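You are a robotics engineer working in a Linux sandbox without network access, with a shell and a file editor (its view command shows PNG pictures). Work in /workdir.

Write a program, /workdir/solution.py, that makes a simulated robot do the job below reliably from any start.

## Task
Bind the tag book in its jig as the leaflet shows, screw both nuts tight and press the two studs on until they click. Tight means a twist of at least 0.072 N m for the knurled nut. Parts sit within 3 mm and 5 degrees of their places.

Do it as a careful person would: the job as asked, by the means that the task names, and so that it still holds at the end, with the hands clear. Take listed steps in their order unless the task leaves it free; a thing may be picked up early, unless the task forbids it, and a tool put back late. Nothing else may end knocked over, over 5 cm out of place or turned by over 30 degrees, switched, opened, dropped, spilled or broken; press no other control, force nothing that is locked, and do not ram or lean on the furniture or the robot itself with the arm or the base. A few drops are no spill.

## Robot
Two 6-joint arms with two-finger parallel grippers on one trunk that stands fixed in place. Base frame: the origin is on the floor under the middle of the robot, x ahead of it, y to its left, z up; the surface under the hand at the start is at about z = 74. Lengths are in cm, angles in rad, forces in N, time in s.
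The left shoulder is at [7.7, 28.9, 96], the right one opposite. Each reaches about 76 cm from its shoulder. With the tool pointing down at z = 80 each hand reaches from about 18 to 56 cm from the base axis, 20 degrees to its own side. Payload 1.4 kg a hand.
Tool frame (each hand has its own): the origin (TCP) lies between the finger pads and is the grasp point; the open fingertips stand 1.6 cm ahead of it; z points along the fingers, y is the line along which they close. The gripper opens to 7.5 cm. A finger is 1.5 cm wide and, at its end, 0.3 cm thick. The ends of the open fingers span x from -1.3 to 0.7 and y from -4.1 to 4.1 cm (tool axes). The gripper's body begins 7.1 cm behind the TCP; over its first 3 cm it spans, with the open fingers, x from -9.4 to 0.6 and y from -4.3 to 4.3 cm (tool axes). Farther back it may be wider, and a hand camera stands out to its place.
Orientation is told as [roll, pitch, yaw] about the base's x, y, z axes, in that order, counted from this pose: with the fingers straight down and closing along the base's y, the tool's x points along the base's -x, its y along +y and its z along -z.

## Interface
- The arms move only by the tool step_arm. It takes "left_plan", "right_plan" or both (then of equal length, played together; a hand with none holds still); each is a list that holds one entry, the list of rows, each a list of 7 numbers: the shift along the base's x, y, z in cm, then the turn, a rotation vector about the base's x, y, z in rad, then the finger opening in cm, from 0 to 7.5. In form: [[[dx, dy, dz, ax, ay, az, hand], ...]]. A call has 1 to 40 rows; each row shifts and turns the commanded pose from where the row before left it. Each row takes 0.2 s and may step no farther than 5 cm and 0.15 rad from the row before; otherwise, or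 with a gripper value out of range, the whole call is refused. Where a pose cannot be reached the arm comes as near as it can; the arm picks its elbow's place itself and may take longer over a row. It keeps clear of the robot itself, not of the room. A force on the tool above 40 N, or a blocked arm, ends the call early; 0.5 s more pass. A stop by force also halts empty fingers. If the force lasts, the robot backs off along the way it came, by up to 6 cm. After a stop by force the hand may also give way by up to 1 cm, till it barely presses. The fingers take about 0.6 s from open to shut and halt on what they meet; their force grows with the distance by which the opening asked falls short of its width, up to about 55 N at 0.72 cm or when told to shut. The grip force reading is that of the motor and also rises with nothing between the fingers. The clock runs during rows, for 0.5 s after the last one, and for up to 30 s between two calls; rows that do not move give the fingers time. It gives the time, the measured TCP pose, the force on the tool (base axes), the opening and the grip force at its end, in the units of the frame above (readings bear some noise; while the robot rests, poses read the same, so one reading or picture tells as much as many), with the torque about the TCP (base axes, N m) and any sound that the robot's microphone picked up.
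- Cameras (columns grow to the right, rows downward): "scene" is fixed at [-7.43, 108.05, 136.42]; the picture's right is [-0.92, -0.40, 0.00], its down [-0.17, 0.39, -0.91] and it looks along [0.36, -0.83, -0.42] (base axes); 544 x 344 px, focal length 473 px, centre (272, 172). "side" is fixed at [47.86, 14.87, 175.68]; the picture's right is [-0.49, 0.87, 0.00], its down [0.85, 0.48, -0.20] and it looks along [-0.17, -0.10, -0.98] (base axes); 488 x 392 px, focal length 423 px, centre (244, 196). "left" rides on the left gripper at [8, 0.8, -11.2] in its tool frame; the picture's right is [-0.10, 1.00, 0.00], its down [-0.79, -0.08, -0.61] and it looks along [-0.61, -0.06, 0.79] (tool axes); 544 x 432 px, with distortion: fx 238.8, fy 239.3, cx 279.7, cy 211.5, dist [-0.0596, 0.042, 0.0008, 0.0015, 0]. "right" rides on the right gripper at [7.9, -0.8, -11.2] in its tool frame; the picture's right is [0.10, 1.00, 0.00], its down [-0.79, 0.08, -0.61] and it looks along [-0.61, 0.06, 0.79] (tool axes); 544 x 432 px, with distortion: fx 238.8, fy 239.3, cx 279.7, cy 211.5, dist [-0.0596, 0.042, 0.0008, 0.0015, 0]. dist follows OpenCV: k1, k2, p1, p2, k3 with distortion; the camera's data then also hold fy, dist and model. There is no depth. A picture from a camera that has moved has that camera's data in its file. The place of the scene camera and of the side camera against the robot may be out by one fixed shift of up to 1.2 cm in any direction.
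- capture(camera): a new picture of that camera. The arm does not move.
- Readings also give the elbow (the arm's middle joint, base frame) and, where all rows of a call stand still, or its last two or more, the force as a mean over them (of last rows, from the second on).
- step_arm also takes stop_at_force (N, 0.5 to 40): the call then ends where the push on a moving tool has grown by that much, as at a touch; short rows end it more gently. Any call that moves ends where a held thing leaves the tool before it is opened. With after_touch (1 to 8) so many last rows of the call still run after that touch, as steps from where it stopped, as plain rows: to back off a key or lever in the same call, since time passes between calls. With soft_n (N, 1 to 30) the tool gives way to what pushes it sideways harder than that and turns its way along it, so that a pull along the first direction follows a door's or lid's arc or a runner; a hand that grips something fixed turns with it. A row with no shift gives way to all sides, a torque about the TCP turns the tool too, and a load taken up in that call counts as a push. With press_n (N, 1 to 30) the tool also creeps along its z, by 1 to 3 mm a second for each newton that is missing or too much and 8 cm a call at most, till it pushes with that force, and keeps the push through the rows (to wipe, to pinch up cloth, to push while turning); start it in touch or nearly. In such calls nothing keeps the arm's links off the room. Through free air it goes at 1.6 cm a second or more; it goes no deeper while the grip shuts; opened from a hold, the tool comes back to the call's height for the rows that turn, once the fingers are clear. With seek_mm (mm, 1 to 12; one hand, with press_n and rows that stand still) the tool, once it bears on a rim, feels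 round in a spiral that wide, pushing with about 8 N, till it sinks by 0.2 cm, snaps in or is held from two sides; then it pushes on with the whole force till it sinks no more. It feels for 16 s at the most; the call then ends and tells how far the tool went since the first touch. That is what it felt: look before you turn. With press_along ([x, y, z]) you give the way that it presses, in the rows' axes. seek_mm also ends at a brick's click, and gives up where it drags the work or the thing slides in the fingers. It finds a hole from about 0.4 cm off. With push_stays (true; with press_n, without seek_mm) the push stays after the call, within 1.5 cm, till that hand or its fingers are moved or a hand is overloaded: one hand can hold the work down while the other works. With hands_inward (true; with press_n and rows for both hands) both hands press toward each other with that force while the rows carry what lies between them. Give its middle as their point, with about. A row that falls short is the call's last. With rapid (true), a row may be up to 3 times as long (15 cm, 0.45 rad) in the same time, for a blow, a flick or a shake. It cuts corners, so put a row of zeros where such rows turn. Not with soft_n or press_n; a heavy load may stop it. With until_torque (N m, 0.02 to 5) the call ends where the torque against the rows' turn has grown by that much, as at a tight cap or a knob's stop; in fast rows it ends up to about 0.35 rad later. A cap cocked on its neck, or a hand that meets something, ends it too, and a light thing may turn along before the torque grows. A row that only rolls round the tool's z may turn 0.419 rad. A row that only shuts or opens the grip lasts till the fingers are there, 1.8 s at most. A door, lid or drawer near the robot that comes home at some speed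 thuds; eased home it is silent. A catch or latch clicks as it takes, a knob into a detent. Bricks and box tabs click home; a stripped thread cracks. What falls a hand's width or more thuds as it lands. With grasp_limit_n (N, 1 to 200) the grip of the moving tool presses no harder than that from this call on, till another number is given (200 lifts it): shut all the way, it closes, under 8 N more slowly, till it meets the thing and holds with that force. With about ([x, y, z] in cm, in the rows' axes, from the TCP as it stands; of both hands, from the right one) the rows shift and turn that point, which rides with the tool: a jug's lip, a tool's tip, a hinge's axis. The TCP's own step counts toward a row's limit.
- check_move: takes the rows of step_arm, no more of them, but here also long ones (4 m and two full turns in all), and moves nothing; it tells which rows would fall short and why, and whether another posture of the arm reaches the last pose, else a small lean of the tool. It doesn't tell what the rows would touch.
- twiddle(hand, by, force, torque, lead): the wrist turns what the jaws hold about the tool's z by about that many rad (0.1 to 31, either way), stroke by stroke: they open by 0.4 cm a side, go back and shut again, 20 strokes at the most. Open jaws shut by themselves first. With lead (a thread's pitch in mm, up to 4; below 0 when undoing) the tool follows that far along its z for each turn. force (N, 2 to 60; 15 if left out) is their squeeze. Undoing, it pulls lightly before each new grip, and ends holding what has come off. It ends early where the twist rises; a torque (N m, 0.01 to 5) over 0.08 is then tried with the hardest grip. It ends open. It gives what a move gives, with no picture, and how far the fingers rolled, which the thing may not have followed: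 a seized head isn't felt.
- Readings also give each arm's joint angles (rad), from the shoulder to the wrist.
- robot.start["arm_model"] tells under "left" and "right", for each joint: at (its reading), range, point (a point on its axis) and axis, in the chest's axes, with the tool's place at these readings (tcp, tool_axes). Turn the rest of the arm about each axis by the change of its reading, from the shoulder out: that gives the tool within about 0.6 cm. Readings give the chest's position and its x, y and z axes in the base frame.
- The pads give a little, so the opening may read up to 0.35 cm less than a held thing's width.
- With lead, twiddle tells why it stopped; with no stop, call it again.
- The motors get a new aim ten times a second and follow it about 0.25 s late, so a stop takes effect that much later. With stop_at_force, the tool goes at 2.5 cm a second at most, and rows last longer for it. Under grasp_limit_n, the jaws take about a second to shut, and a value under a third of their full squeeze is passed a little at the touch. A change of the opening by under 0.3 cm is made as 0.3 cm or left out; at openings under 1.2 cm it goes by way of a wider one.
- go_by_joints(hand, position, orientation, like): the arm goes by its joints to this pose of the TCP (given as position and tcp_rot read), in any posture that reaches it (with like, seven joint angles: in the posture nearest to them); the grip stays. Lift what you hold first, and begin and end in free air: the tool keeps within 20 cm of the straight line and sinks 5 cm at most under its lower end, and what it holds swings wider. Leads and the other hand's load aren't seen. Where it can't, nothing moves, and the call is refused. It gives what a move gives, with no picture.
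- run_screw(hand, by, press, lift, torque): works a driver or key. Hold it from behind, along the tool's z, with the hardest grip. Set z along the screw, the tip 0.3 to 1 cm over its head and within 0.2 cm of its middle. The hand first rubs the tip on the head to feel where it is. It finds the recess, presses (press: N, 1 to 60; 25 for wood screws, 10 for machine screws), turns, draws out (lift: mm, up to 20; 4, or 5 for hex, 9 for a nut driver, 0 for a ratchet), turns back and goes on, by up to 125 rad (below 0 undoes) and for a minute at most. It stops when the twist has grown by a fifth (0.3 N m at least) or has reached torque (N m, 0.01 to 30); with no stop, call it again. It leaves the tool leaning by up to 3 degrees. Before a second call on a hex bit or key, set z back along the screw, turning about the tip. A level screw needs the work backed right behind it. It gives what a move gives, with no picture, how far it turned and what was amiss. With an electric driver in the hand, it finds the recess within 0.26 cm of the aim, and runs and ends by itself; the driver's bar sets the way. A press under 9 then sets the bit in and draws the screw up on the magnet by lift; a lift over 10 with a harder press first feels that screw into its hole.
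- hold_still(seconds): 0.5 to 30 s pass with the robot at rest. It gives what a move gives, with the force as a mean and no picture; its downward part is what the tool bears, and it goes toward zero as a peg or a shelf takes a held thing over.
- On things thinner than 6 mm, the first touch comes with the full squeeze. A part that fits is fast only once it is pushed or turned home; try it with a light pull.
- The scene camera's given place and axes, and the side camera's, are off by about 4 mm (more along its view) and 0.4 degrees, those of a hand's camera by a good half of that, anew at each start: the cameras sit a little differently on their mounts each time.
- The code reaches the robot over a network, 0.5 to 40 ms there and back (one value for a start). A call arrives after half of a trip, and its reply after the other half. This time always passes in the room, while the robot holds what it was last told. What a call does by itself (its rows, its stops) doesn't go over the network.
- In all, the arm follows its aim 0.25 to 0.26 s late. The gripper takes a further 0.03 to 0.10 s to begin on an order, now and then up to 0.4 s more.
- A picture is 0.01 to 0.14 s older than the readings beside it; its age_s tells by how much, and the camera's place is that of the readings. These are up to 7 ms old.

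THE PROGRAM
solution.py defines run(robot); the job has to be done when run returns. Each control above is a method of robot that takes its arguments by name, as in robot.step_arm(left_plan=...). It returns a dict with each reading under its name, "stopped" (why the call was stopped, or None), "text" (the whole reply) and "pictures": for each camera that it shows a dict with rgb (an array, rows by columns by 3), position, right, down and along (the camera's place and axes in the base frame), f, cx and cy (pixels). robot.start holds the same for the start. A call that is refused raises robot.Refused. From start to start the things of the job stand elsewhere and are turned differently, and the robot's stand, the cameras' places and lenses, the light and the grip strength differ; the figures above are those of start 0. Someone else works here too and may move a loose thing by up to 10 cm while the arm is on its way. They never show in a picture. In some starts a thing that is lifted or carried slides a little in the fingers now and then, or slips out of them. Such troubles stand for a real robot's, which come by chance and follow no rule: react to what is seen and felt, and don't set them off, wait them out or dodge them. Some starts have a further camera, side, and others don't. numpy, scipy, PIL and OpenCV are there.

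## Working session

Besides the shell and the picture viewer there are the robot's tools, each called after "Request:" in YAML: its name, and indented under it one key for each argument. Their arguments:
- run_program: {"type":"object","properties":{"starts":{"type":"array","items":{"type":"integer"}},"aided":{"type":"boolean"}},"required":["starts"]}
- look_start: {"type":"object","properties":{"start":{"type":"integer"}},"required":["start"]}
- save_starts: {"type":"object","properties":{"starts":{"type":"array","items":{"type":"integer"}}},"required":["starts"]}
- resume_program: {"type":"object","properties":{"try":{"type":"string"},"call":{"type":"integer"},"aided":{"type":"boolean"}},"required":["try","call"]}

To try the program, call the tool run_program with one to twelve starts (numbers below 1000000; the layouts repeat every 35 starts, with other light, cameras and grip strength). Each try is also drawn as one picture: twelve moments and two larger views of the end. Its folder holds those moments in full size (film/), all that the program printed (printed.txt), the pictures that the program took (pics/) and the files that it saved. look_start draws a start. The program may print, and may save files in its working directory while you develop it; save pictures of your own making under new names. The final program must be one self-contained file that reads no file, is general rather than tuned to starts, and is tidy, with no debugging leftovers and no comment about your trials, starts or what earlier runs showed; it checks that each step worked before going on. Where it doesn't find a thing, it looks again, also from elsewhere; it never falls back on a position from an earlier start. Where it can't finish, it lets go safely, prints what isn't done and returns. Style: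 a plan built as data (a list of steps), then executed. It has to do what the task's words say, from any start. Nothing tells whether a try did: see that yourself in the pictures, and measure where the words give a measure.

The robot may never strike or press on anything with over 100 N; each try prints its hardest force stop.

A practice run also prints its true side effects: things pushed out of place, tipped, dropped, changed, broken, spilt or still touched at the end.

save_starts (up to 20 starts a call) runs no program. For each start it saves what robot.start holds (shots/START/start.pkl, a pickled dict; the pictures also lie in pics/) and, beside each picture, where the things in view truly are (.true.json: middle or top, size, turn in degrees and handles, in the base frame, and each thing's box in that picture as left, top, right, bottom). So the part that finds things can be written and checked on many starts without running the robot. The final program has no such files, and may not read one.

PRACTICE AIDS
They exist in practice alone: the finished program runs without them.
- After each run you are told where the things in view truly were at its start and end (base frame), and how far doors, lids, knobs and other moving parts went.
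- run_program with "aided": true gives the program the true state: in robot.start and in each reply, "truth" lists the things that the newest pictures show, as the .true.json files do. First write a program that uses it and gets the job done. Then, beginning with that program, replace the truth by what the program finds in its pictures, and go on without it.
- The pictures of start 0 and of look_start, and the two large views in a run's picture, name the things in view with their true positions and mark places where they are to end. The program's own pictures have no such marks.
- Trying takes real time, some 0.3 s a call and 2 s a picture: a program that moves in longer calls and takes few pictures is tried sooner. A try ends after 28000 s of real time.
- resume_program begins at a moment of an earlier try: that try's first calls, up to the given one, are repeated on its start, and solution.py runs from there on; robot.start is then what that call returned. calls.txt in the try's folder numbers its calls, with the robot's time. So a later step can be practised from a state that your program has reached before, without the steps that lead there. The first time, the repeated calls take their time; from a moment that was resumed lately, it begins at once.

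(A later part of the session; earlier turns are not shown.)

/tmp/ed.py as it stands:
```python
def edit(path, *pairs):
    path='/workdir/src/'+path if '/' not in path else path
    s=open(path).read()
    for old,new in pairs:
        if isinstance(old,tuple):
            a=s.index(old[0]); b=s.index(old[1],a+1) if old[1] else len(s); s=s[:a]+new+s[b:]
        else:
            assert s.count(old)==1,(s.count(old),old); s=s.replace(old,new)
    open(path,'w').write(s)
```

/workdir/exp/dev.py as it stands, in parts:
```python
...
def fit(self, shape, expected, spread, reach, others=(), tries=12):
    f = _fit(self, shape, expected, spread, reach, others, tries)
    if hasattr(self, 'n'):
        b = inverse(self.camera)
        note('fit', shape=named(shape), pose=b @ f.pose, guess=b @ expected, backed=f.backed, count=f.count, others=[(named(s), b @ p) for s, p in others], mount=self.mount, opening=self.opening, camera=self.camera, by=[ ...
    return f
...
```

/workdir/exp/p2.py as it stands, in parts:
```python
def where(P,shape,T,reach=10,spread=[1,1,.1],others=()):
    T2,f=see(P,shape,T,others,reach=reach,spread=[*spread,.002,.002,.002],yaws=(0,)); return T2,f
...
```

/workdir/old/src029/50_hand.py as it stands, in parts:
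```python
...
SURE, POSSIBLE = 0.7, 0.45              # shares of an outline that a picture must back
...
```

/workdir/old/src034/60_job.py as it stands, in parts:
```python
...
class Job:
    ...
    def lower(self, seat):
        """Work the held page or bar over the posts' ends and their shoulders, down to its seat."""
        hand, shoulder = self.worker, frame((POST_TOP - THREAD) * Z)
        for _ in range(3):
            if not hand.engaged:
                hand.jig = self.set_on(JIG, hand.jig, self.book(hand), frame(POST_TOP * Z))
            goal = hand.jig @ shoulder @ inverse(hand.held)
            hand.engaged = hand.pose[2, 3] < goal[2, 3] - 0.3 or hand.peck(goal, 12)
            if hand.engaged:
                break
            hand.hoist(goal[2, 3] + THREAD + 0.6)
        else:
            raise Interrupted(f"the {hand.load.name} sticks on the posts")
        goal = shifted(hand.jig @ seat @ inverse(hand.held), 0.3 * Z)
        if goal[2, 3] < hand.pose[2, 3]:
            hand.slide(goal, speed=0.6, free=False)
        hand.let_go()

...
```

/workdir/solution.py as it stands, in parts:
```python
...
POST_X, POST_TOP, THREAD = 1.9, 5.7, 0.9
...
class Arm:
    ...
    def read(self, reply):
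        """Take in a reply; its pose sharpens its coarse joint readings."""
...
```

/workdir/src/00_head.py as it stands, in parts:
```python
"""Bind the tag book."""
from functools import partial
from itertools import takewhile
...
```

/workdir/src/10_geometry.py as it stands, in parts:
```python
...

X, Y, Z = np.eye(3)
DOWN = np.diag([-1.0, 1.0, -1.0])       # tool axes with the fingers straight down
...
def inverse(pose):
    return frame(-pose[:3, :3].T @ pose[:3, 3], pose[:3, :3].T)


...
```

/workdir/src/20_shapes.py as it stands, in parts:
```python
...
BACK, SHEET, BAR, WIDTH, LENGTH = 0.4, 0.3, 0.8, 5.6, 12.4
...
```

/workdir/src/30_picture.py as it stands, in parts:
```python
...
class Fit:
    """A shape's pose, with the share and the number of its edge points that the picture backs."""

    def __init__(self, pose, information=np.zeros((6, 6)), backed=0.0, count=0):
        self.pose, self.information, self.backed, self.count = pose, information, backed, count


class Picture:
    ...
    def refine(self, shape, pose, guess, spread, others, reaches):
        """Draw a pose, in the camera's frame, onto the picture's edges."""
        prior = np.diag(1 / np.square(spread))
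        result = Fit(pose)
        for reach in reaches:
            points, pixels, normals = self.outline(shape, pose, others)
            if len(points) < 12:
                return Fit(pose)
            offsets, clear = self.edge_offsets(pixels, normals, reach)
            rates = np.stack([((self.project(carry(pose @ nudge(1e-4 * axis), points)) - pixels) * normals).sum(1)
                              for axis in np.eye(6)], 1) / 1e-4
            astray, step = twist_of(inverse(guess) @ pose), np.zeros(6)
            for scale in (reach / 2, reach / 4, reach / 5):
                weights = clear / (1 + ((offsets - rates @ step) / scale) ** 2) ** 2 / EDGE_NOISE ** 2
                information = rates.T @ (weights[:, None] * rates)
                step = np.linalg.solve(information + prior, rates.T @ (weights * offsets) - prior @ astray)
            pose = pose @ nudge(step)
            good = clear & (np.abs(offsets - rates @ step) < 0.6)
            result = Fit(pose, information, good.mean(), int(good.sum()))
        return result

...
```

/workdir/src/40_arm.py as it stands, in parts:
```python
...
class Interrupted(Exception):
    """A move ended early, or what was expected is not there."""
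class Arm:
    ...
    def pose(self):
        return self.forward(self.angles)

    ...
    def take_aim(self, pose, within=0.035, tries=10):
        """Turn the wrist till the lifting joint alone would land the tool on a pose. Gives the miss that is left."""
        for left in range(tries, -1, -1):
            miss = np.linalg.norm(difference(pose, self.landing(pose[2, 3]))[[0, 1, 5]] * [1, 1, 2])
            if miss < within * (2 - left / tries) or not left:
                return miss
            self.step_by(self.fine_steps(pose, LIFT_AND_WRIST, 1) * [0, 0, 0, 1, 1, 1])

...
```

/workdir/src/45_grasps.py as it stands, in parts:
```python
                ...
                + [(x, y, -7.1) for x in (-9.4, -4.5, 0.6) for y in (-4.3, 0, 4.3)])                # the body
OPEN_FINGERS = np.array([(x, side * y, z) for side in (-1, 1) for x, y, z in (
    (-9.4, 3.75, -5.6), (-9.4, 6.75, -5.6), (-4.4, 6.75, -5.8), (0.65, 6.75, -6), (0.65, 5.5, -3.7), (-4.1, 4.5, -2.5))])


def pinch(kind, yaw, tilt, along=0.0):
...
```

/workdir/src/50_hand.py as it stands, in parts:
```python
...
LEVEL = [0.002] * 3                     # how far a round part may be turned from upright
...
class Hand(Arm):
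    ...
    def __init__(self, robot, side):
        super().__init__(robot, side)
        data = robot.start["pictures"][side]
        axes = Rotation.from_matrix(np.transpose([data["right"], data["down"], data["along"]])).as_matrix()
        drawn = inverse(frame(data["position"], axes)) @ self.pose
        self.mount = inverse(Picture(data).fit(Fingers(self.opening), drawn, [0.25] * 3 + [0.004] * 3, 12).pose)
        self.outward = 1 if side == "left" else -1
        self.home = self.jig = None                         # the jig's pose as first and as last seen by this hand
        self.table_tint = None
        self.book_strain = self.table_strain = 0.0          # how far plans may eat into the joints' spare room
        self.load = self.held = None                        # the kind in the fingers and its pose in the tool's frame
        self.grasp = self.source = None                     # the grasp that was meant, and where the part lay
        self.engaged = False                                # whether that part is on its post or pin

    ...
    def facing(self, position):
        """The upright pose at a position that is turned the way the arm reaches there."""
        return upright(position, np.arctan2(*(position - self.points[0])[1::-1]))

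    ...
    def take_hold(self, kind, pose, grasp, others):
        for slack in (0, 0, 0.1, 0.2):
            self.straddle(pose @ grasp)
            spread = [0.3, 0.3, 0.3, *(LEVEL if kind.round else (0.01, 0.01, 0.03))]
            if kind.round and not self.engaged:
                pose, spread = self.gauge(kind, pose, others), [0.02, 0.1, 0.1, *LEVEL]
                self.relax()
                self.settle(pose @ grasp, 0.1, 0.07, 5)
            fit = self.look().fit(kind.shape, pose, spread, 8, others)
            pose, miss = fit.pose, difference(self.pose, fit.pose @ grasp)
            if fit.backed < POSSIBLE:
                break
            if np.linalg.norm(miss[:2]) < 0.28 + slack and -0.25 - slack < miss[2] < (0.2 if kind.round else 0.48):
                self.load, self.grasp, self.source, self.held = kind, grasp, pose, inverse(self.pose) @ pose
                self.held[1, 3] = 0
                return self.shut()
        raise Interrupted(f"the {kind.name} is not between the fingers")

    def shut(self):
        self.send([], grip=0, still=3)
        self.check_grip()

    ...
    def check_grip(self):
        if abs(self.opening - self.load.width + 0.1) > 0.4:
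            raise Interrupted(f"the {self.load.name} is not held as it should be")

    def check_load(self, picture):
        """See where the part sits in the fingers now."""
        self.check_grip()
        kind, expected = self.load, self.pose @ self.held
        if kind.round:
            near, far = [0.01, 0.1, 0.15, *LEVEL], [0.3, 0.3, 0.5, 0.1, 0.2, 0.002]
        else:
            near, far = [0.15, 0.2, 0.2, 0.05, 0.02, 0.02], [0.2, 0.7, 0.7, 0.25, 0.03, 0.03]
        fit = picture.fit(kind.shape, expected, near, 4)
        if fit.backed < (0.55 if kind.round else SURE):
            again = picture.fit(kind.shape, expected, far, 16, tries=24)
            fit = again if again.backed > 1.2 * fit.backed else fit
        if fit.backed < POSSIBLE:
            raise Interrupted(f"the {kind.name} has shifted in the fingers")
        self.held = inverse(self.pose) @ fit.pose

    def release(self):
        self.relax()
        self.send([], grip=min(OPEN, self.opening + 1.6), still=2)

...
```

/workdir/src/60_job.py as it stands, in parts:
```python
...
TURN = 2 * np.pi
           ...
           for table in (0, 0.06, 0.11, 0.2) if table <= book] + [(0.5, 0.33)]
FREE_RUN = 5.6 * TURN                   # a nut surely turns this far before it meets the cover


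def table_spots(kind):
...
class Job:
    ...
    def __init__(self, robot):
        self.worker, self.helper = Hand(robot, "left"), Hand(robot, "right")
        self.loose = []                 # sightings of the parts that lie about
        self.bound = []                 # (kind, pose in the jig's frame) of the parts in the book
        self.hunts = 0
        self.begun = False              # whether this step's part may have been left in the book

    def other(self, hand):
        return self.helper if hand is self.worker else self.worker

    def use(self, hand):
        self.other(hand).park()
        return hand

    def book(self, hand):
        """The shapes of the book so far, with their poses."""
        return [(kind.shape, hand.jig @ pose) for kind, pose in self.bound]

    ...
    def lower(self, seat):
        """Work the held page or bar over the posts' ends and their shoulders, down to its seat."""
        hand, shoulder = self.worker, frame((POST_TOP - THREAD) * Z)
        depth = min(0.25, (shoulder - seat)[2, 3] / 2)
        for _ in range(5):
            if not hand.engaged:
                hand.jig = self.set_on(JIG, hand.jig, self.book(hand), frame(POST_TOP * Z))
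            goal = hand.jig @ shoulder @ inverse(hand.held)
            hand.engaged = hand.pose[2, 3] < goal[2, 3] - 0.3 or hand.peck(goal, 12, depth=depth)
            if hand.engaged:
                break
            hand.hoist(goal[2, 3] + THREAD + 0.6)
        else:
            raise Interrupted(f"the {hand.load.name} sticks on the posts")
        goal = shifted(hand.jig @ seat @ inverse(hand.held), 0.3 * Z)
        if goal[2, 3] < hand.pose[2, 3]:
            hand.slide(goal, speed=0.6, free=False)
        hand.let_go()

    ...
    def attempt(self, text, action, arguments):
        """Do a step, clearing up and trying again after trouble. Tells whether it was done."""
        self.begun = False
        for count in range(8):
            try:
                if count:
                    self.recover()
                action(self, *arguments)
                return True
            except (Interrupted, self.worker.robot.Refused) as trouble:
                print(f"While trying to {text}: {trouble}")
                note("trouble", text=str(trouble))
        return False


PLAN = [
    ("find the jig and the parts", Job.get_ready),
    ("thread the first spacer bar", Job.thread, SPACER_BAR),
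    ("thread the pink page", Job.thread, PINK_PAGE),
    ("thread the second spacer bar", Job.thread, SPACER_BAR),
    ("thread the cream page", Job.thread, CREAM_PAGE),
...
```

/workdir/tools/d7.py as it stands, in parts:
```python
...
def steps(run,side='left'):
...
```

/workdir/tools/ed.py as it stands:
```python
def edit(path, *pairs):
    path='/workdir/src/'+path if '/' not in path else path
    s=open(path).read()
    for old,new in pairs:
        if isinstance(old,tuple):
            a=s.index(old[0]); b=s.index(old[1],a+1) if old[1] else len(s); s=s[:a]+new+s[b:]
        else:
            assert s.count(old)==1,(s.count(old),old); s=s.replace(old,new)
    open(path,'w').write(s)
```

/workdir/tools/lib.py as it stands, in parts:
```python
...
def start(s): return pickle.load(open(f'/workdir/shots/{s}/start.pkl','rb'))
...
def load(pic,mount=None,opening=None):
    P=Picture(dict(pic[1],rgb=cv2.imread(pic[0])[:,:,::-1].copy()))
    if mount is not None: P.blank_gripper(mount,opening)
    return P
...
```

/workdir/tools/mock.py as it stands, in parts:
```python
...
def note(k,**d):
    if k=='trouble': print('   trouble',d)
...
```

```bash
cd /workdir/tools && python3 - <<'EOF'
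from ed import edit
edit('50_hand.py',
("""        self.grasp = self.source = None                     # the grasp that was meant, and where the part lay
""","""        self.pinched = None                                 # that pose as the fingers shut, or after the last slip
        self.grasp = self.source = None                     # the grasp that was meant, and where the part lay
"""),
("""                self.held[1, 3] = 0
                return self.shut()
""","""                self.held[1, 3] = 0
                self.pinched = self.held
                return self.shut()
"""),
(("    def check_load(self, picture):","    def release(self):"),
'''    def check_load(self, picture):
        """See where the part sits in the fingers now."""
        self.check_grip()
        kind, play = self.load, 1 if self.load.height == SHEET else 2
        expected = self.pose @ (self.held if kind.round else self.pinched)
        if kind.round:
            near, far = [0.01, 0.1, 0.15, *LEVEL], [0.3, 0.3, 0.5, 0.1, 0.2, 0.002]
        else:
            near, far = [0.15, 0.2, 0.1 * play, 0.025 * play, 0.02, 0.02], [0.2, 0.7, 0.7, 0.25, 0.03, 0.03]
        fit = picture.fit(kind.shape, expected, near, 4)
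        if fit.backed < (0.55 if kind.round else SURE):
            slipped = picture.fit(kind.shape, expected, far, 16, tries=24)
            if slipped.backed > 1.2 * fit.backed:
                fit, self.pinched = slipped, inverse(self.pose) @ slipped.pose
        if fit.backed < POSSIBLE:
            raise Interrupted(f"the {kind.name} has shifted in the fingers")
        self.held = inverse(self.pose) @ fit.pose

'''))
EOF
cat > q10.py <<'EOF'
from lib import *
for d in sorted(glob.glob('/workdir/runs/03[4578]*/')):
    try: L=pickle.load(open(d+'log.pkl','rb'))
    except Exception as x: print(d,'nolog'); continue
    clock=0; marks=[]; tr=0; out=[]
    for e in L:
        if e['kind']=='call' and 'clock' in e['r']: clock=e['r']['clock']
        if e['kind']=='trouble': tr+=1; last=clock
        if e['kind']=='step':
            if marks: out.append('%d%s'%(clock-marks[-1],'*%d@%d'%(tr,last-marks[-1]) if tr else ''))
            marks.append(clock); tr=0
    print(d.split('/')[-2],' '.join(out),'wall %d'%(L[-1]['wall']-L[0]['wall']))
EOF
python3 q10.py
```

```text
034_start106 55 60 57 54 106 96 46 90 140*1@75 302 331 93 70 7 wall 3028
034_start111 60 91 36 48 95 41 39 103 86 313 302 55 107 8 wall 2631
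034_start114 57 152 99*2@44 43 668*5@668 wall 1579
034_start116 52 106 55 96 98 49 52 47 119 307 271 65 86 7 wall 2761
034_start121 61 107 43 48 83 41 41 94 101 313 488 108 68 7 wall 3246
034_start122 52 93 47 42 115 36 49 87 216 333 347 108 50 7 wall 4017
034_start124 62 96 41 53 99 59 40 93 97 259 370*1@39 49 117 8 wall 2748
034_start129 60 65 49 52 79 99 42 98 103 245 314 63 97 8 wall 2687
034_start137 55 86 40 96 85 50 43 45 109 296 264 284*1@115 128 7 wall 3111
034_start39 57 143*1@123 56 68 87 43 40 96 83 313 327 52 63 7 wall 2982
034_start45 55 114 42 48 105 49 41 85 104 252 292 50 126 8 wall 2618
034_start62 60 103 41 44 93 46 49 108 97 372 329 108 63 7 wall 3235
035_start142 65 78 121 62 106 93 41 125 87 365 353 43 114 7 wall 3732
035_start143 61 103 44 86 100 87 75*1@17 54 98 330 353 97 57 7 wall 3459
035_start145 65 102 44 55 90 41 42 89 108 301 239 74 75 7 wall 3051
035_start148 63 71 42 64 85 90 41 87 94 264 297 102 58 7 wall 2861
035_start152 63 113 89 59 112 97 56 37 89 348 262 58 87 8 wall 3302
035_start158 63 107 93 45 122 94 51 65 93 397 328 95 48 7 wall 3611
035_start161 65 102 46 89 114 48 62 43 121 313 241 83 97 8 wall 2993
035_start162 64 93 57 58 86 45 52 86 114 243 314 68 104 8 wall 2921
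035_start163 70 58 37 82 115 79 43 68 86 246 295 56 102 8 wall 2803
035_start168 64 53 39 66 98 83 48 86 107 257 298 48 105 8 wall 2930
035_start169 61 109*8@101 wall 342
035_start171 66 107 45 90 97 45 86 43 116 347 270 50 70 7 wall 3257
037_start179 61 115 98 103 95 57 42 60 102 315 328 47 53 7 wall 3113
037_start182 63 89 49 61 78 36 37 85 102 329 281 124 78 7 wall 2999
037_start189 62 107 55 62 82 109 54 50 94 367 249 55 66 7 wall 2914
037_start190 86*1@53 146 41 92 1928*8@1919 wall 2903
037_start195 63 659*3@222 1042*8@1030 wall 2285
037_start201 62 97 43 94 130 52 42 52 107 242 288 64 107 8 wall 2767
037_start204 63 234*7@231 120*1@38 311*8@284 wall 1052
037_start205 59 116 43 56 103 88 41 47 102 333 259 49 61 7 wall 2576
037_start208 60 65 57 91 105 102 36 62 92 356 269 115 94 7 wall 3080
037_start209 64 96 43 55 92 60 38 91 600*1@334 301 265 47 98 8 wall 4394
038_start190 63 137 43 82 114*1@61 53 52*1@15 65 89 279 307 55 115 8 wall 3441
038_start195 59 50 47 88 95 60 39 100 86 350 354 123 53 7 wall 3886
038_start204 59 62 173 125 125 53 86 141 wall 11709
038_start38 59 115 48 88 86 50 37 85 85 424 304 104 54 8 wall 4130
```

```bash
cd /workdir/tools && python3 - <<'EOF'
from ed import edit
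edit('60_job.py',
("""FREE_RUN = 5.6 * TURN                   # a nut surely turns this far before it meets the cover
""","""FREE_RUN = 5.6 * TURN                   # a nut surely turns this far before it meets the cover
PATIENCE = 700                          # s; a step that has taken longer is not tried again
"""),
("        for _ in range(5):\n            if not hand.engaged:","        for _ in range(3):\n            if not hand.engaged:"),
("""    def use(self, hand):
""","""    def clock(self):
        return max(hand.reply["clock"] for hand in (self.worker, self.helper))

    def use(self, hand):
"""),
("""        self.begun = False
        for count in range(8):
""","""        self.begun, deadline = False, self.clock() + PATIENCE
        for count in range(8):
"""),
("""                note("trouble", text=str(trouble))
""","""                note("trouble", text=str(trouble))
                if self.clock() > deadline:
                    break
"""))
EOF
cd /workdir && cat > final.sh <<'EOF'
#!/bin/bash
cd /workdir; cat src/[0-6]*.py | grep -v '^ *note(' > solution.py; python3 -m py_compile solution.py && wc -l solution.py
EOF
chmod +x final.sh && ./final.sh && awk 'length>120{print FILENAME":"FNR": "length": "$0}' solution.py; python3 -m pyflakes solution.py 2>&1 | head; python3 - <<'EOF'
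import ast,collections,re
s=open('/workdir/solution.py').read(); t=ast.parse(s)
defs=collections.Counter(); uses=collections.Counter()
for n in ast.walk(t):
    if isinstance(n,(ast.FunctionDef,ast.ClassDef)): defs[n.name]+=1
    if isinstance(n,ast.Name): (defs if isinstance(n.ctx,ast.Store) else uses)[n.id]+=1
    if isinstance(n,ast.Attribute): (defs if isinstance(n.ctx,ast.Store) else uses)[n.attr]+=1
    if isinstance(n,ast.arg): defs[n.arg]+=1
print('unused',[k for k in defs if not uses[k]])
for f in ast.walk(t):
    if isinstance(f,ast.FunctionDef):
        used={n.id for n in ast.walk(f) if isinstance(n,ast.Name) and isinstance(n.ctx,ast.Load)}
        st={n.id for n in ast.walk(f) if isinstance(n,ast.Name) and isinstance(n.ctx,ast.Store)}|{a.arg for a in f.args.args}
        u=st-used-{'_','self'}
        if u: print(f.name,u)
print(re.findall(r'.*\.count\b.*',s))
EOF
cat tools/mock.py
```

```text
1640 solution.py
solution.py:836: 121:     (-9.4, 3.75, -5.6), (-9.4, 6.75, -5.6), (-4.4, 6.75, -5.8), (0.65, 6.75, -6), (0.65, 5.5, -3.7), (-4.1, 4.5, -2.5))])
solution.py:937: 121:         return np.all((z > np.where(over_book, POST_TOP + 1, np.where(aside < 12.5, table, trays))) & (x < 12 + 0.3 * z))
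solution.py:1183: 121:         offsets = [(0, 0)] + [(radius * np.sin(angle), radius * np.cos(angle)) for radius, count in ((0.11, 4), (0.2, 6))
solution.py:1440: 122:         return [grasp for room, grasp in sorted(rooms, key=lambda pair: -min(pair[0], -0.15)) if room > -hand.book_strain]
solution.py:1555: 123:         seat, usable = inverse(hand.jig) @ hand.facing((hand.jig @ seat)[:3, 3]), partial(self.pressing_grasps, kind, seat)
python3.13: No module named pyflakes
unused ['run', 'X', '_']
edges {'focal'}
edges {'eye', 'focal'}
['        self.pose, self.information, self.backed, self.count = pose, information, backed, count']
from lib import *
import time
# ideal robot and ideal pictures: catches code errors and reach gaps. mock.py first_step runs...
def note(k,**d):
    if k=='trouble': print('   trouble',d)
def peek(h): return None
import lib; lib.note,lib.peek=note,peek
class Mock:
    class Refused(Exception): pass
    def __init__(s,job): s.job,s.n,s.rows,s.start=job,0,0,{}; s.cmd={h.side:h.forward(h.aim) for h in (job.worker,job.helper)}; s.q={h.side:h.aim for h in (job.worker,job.helper)}; s.o={'left':7.5,'right':7.5}
    def step_arm(s,**kw):
        s.n+=1; r={'stopped':None,'heard':'snap'}
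        for h in (s.job.worker,s.job.helper):
            rows=kw.get(h.side+'_plan',[[]])[0]; assert len(rows)<=40; s.rows+=len(rows)
            for w in rows:
                assert np.isfinite(w).all() and 0<=w[6]<=7.5 and np.linalg.norm(w[:3])<=5 and np.linalg.norm(w[3:6])<=.15
                s.cmd[h.side]=frame(s.cmd[h.side][:3,3]+w[:3],rotation(w[3:6])@s.cmd[h.side][:3,:3]); s.o[h.side]=max(w[6],h.load.width-.1 if h.load else 0)
            if rows:
                a=h.aim-SAG; f=h.friction(h.angles); s.q[h.side]=np.clip(s.q[h.side],a-f*.9,a+f*.9)
                if np.linalg.norm(difference(s.cmd[h.side],h.forward(h.aim)))>.02: print('drift',h.side)
                if (h.aim<h.limits[0]+[0,0,.05,0,0,0]).any() or (h.aim>h.limits[1]).any(): print('limit',h.side,h.aim)
            p=h.forward(s.q[h.side]); q=np.zeros(7); q[MOVING]=s.q[h.side]
            r.update({h.side+'_position':p[:3,3]-h.shift,h.side+'_tcp_rot':Rotation.from_matrix(p[:3,:3]@DOWN).as_euler('xyz'),h.side+'_joint angles':q,h.side+'_opening':s.o[h.side],h.side+'_ft_torque':[0,0,.3 if s.n%17<2 else .1]})
        return r
class Pic:
    def __init__(s,h): s.camera=h.pose@h.mount; h.robot.n+=1
    def fit(s,shape,e,*a,**k): return Fit(e,backed=.95)
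    def fit_loose(s,kind,e,*a,**k): return Fit(e,backed=.95)
    def refit(s,shape,e,*a,**k): return Fit(e,backed=.95)
    def search(s,*a,**k): return []
    def resembles(s,*a): return True
Hand.look=lambda h: Pic(h)
Hand.gauge=lambda h,k,p,o: p
_p=Hand.peck
def peck(h,goal,*a,**k): r=_p(h,goal,*a,**k); h.hoist(goal[2,3]-.35); return r
_s=Job.slips_on
def slips(j,goal,*a): h=j.worker.held; _s(j,goal,*a); j.worker.correct_range(.1); j.worker.held=h; j.worker.hoist(goal[2,3]-.35); return True
Job.slips_on=slips
Hand.peck=peck; Job.hunts=0
if __name__=='__main__':
  for r in sys.argv[2:]:
    j=state(r,1); m=Mock(j); j.worker.robot=j.helper.robot=m; out=[]; t0=time.process_time()
    new=Job.__new__(Job)
    L=log(r); T={(t['name'],tuple(t['centre'])):t for e in L if e['kind'] in('start','call') and e['n']<27 for t in e['r'].get('truth',[])}
    j.loose=[s for s in j.loose if s.backed>.76 and not s.kind.round]; jt=[t for t in T.values() if t['name']=='back cover'][0]['centre']
    for t in T.values():
        for K in (KNURLED_NUT,ROSE_STUD,JEWEL_STUD):
            if K.name.split()[0] in t['name'].split(): j.loose.append(Sighting(K,frame([t['centre'][0]-jt[0],t['centre'][1]-jt[1]-5.3,TRAY-PLATE]),.9))
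    for h in (j.worker,j.helper): h.rubbing=.8; h.book_strain=h.table_strain=0; h.limits[0,2]=STRAIGHT_ELBOW
    for k,(text,action,*args) in enumerate(PLAN):
        if k==0: j.get_ready(); print('ease %.2f %.2f'%(j.ease(j.worker),j.ease(j.helper)),j.worker.side); continue
        if k<int(sys.argv[1]): j.bound.append((args[0],frame((BACK+sum(o.height for o,_ in j.bound))*Z))); continue
        n=m.n; ok=j.attempt(text,action,args); out.append('%d%s%s'%(m.n-n,j.worker.side[0],'' if ok else '!'))
        if not ok: break
    print(r,out,'rows',m.rows,'cpu %d'%(time.process_time()-t0))
```

```bash
cd /workdir/tools && python3 - <<'EOF'
from ed import edit
edit('00_head.py',('"""Bind the tag book."""\n','''"""Bind the tag book: thread the bars, pages and front cover onto the posts, screw both nuts tight, press on the studs.

Things are found by their tint in the hand cameras' pictures, and placed by fitting their known outlines to the edges
there. The arms' readings are too far out for the holes, so a held part is lined up from a picture that shows both it
and what it goes onto. PLAN, at the end, lists the steps. Each checks its result, and is tried again after trouble.
Lengths are in cm, angles in rad and forces in N; poses are 4 x 4 matrices.
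"""
'''))
edit('10_geometry.py',("X, Y, Z = np.eye(3)","Y, Z = np.eye(3)[1:]"))
edit('30_picture.py',
('''    """A shape's pose, with the share and the number of its edge points that the picture backs."""

    def __init__(self, pose, information=np.zeros((6, 6)), backed=0.0, count=0):
        self.pose, self.information, self.backed, self.count = pose, information, backed, count
''','''    """A shape's pose, how firmly the picture fixes it, and the share of its edge points that the picture backs."""

    def __init__(self, pose, information=np.zeros((6, 6)), backed=0.0):
        self.pose, self.information, self.backed = pose, information, backed
'''),
("result = Fit(pose, information, good.mean(), int(good.sum()))","result = Fit(pose, information, good.mean())"))
edit('40_arm.py',
("""would land the tool on a pose. Gives the miss that is left.\"\"\"
        for left in range(tries, -1, -1):
""","""would land the tool on a pose.\"\"\"
        for count in range(tries):
"""),
("""            if miss < within * (2 - left / tries) or not left:
                return miss
""","""            if miss < within * (1 + count / tries):
                return
"""))
edit('45_grasps.py',
("""OPEN_FINGERS = np.array([(x, side * y, z) for side in (-1, 1) for x, y, z in (
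    (-9.4, 3.75, -5.6), (-9.4, 6.75, -5.6), (-4.4, 6.75, -5.8), (0.65, 6.75, -6), (0.65, 5.5, -3.7), (-4.1, 4.5, -2.5))])
""","""OPEN_FINGERS = np.array([(x, side * y, z) for side in (-1, 1)
                         for x, y, z in ((-9.4, 3.75, -5.6), (-9.4, 6.75, -5.6), (-4.4, 6.75, -5.8),
                                         (0.65, 6.75, -6), (0.65, 5.5, -3.7), (-4.1, 4.5, -2.5))])
"""))
edit('50_hand.py',
("""        return np.all((z > np.where(over_book, POST_TOP + 1, np.where(aside < 12.5, table, trays))) & (x < 12 + 0.3 * z))
""","""        floor = np.where(over_book, POST_TOP + 1, np.where(aside < 12.5, table, trays))
        return np.all((z > floor) & (x < 12 + 0.3 * z))
"""))
edit('60_job.py',
("""        offsets = [(0, 0)] + [(radius * np.sin(angle), radius * np.cos(angle)) for radius, count in ((0.11, 4), (0.2, 6))
                              for angle in TURN * np.arange(count) / count]
""","""        offsets = [(radius * np.sin(angle), radius * np.cos(angle)) for radius, count in ((0, 1), (0.11, 4), (0.2, 6))
                   for angle in TURN * np.arange(count) / count]
"""),
("""        return [grasp for room, grasp in sorted(rooms, key=lambda pair: -min(pair[0], -0.15)) if room > -hand.book_strain]
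""","""        rooms.sort(key=lambda pair: -min(pair[0], -0.15))
        return [grasp for room, grasp in rooms if room > -hand.book_strain]
"""),
("""        seat, usable = inverse(hand.jig) @ hand.facing((hand.jig @ seat)[:3, 3]), partial(self.pressing_grasps, kind, seat)
""","""        usable = partial(self.pressing_grasps, kind, seat)
        seat = inverse(hand.jig) @ hand.facing((hand.jig @ seat)[:3, 3])
"""))
edit('/workdir/exp/dev.py',("count=f.count, ",""))
EOF
grep -n "take_aim" ../src/*.py; cd /workdir; ./final.sh; awk 'length>120{print FILENAME":"FNR": "length": "$0}' solution.py; grep -n "note(\|peek" solution.py; cd tools; (timeout 200 python3 mock.py 1 037:195 037:204 > /tmp/m1.txt 2>&1 & timeout 200 python3 mock.py 1 035:143 037:201 > /tmp/m2.txt 2>&1; wait); tail -n 8 /tmp/m1.txt /tmp/m2.txt
```

```text
../src/40_arm.py:232:    def take_aim(self, pose, within=0.035, tries=10):
../src/50_hand.py:170:        self.take_aim(goal, 0.07, 4)
../src/50_hand.py:262:        self.take_aim(goal)
../src/60_job.py:231:        hand.take_aim(goal)
1650 solution.py
==> /tmp/m1.txt <==
    self.begun, deadline = False, self.clock() + PATIENCE
                                  ~~~~~~~~~~^^
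  File "/workdir/src/60_job.py", line 66, in clock
    return max(hand.reply["clock"] for hand in (self.worker, self.helper))
  File "/workdir/src/60_job.py", line 66, in <genexpr>
    return max(hand.reply["clock"] for hand in (self.worker, self.helper))
               ^^^^^^^^^^
AttributeError: 'Hand' object has no attribute 'reply'

==> /tmp/m2.txt <==
    self.begun, deadline = False, self.clock() + PATIENCE
                                  ~~~~~~~~~~^^
  File "/workdir/src/60_job.py", line 66, in clock
    return max(hand.reply["clock"] for hand in (self.worker, self.helper))
  File "/workdir/src/60_job.py", line 66, in <genexpr>
    return max(hand.reply["clock"] for hand in (self.worker, self.helper))
               ^^^^^^^^^^
AttributeError: 'Hand' object has no attribute 'reply'
```

```bash
cd /workdir/tools && python3 -c "
import pickle; s=pickle.load(open('/workdir/shots/3/start.pkl','rb')); print(s['clock'], list(s))" && sed -i "s/r={'stopped':None,'heard':'snap'}/r={'stopped':None,'heard':'snap','clock':s.rows*.2}/; s/for h in (j.worker,j.helper): h.rubbing=.8;/for h in (j.worker,j.helper): h.reply={'clock':0}; h.rubbing=.8;/" mock.py; (timeout 200 python3 mock.py 1 037:195 037:204 > /tmp/m1.txt 2>&1 & timeout 200 python3 mock.py 1 035:143 037:201 > /tmp/m2.txt 2>&1; wait); grep -v '^limit\|^drift' /tmp/m1.txt /tmp/m2.txt | tail -n 12
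```

```text
0.0 ['stopped', 'text', 'clock', 'left_position', 'left_tcp_rot', 'left_ft_force', 'left_ft_torque', 'left_opening', 'left_grasp_force', 'left_joint angles', 'left_elbow', 'right_position', 'right_tcp_rot', 'right_ft_force', 'right_ft_torque', 'right_opening', 'right_grasp_force', 'right_joint angles', 'right_elbow', 'chest position', 'chest axes', 'pictures', 'arm_model']
/tmp/m1.txt:ease -0.19 -0.27 left
/tmp/m1.txt:037:195 ['46l', '26l', '28l', '46l', '26l', '26l', '46l', '45l', '210l', '221l', '50r', '30r', '6r'] rows 4909 cpu 17
/tmp/m1.txt:ease -0.17 -0.46 right
/tmp/m1.txt:037:204 ['29r', '47r', '29r', '26r', '47r', '47r', '48r', '25r', '286r', '187r', '52r', '30r', '6r'] rows 5213 cpu 10
/tmp/m2.txt:ease -0.14 -0.17 left
/tmp/m2.txt:035:143 ['46l', '26l', '46l', '46l', '44l', '26l', '26l', '46l', '210l', '221l', '50r', '30r', '6r'] rows 5031 cpu 12
/tmp/m2.txt:ease -0.14 -0.90 left
/tmp/m2.txt:037:201 ['47l', '26l', '48l', '48l', '27l', '27l', '27l', '46l', '119l', '135l', '25l', '51l', '6l'] rows 4334 cpu 9
```

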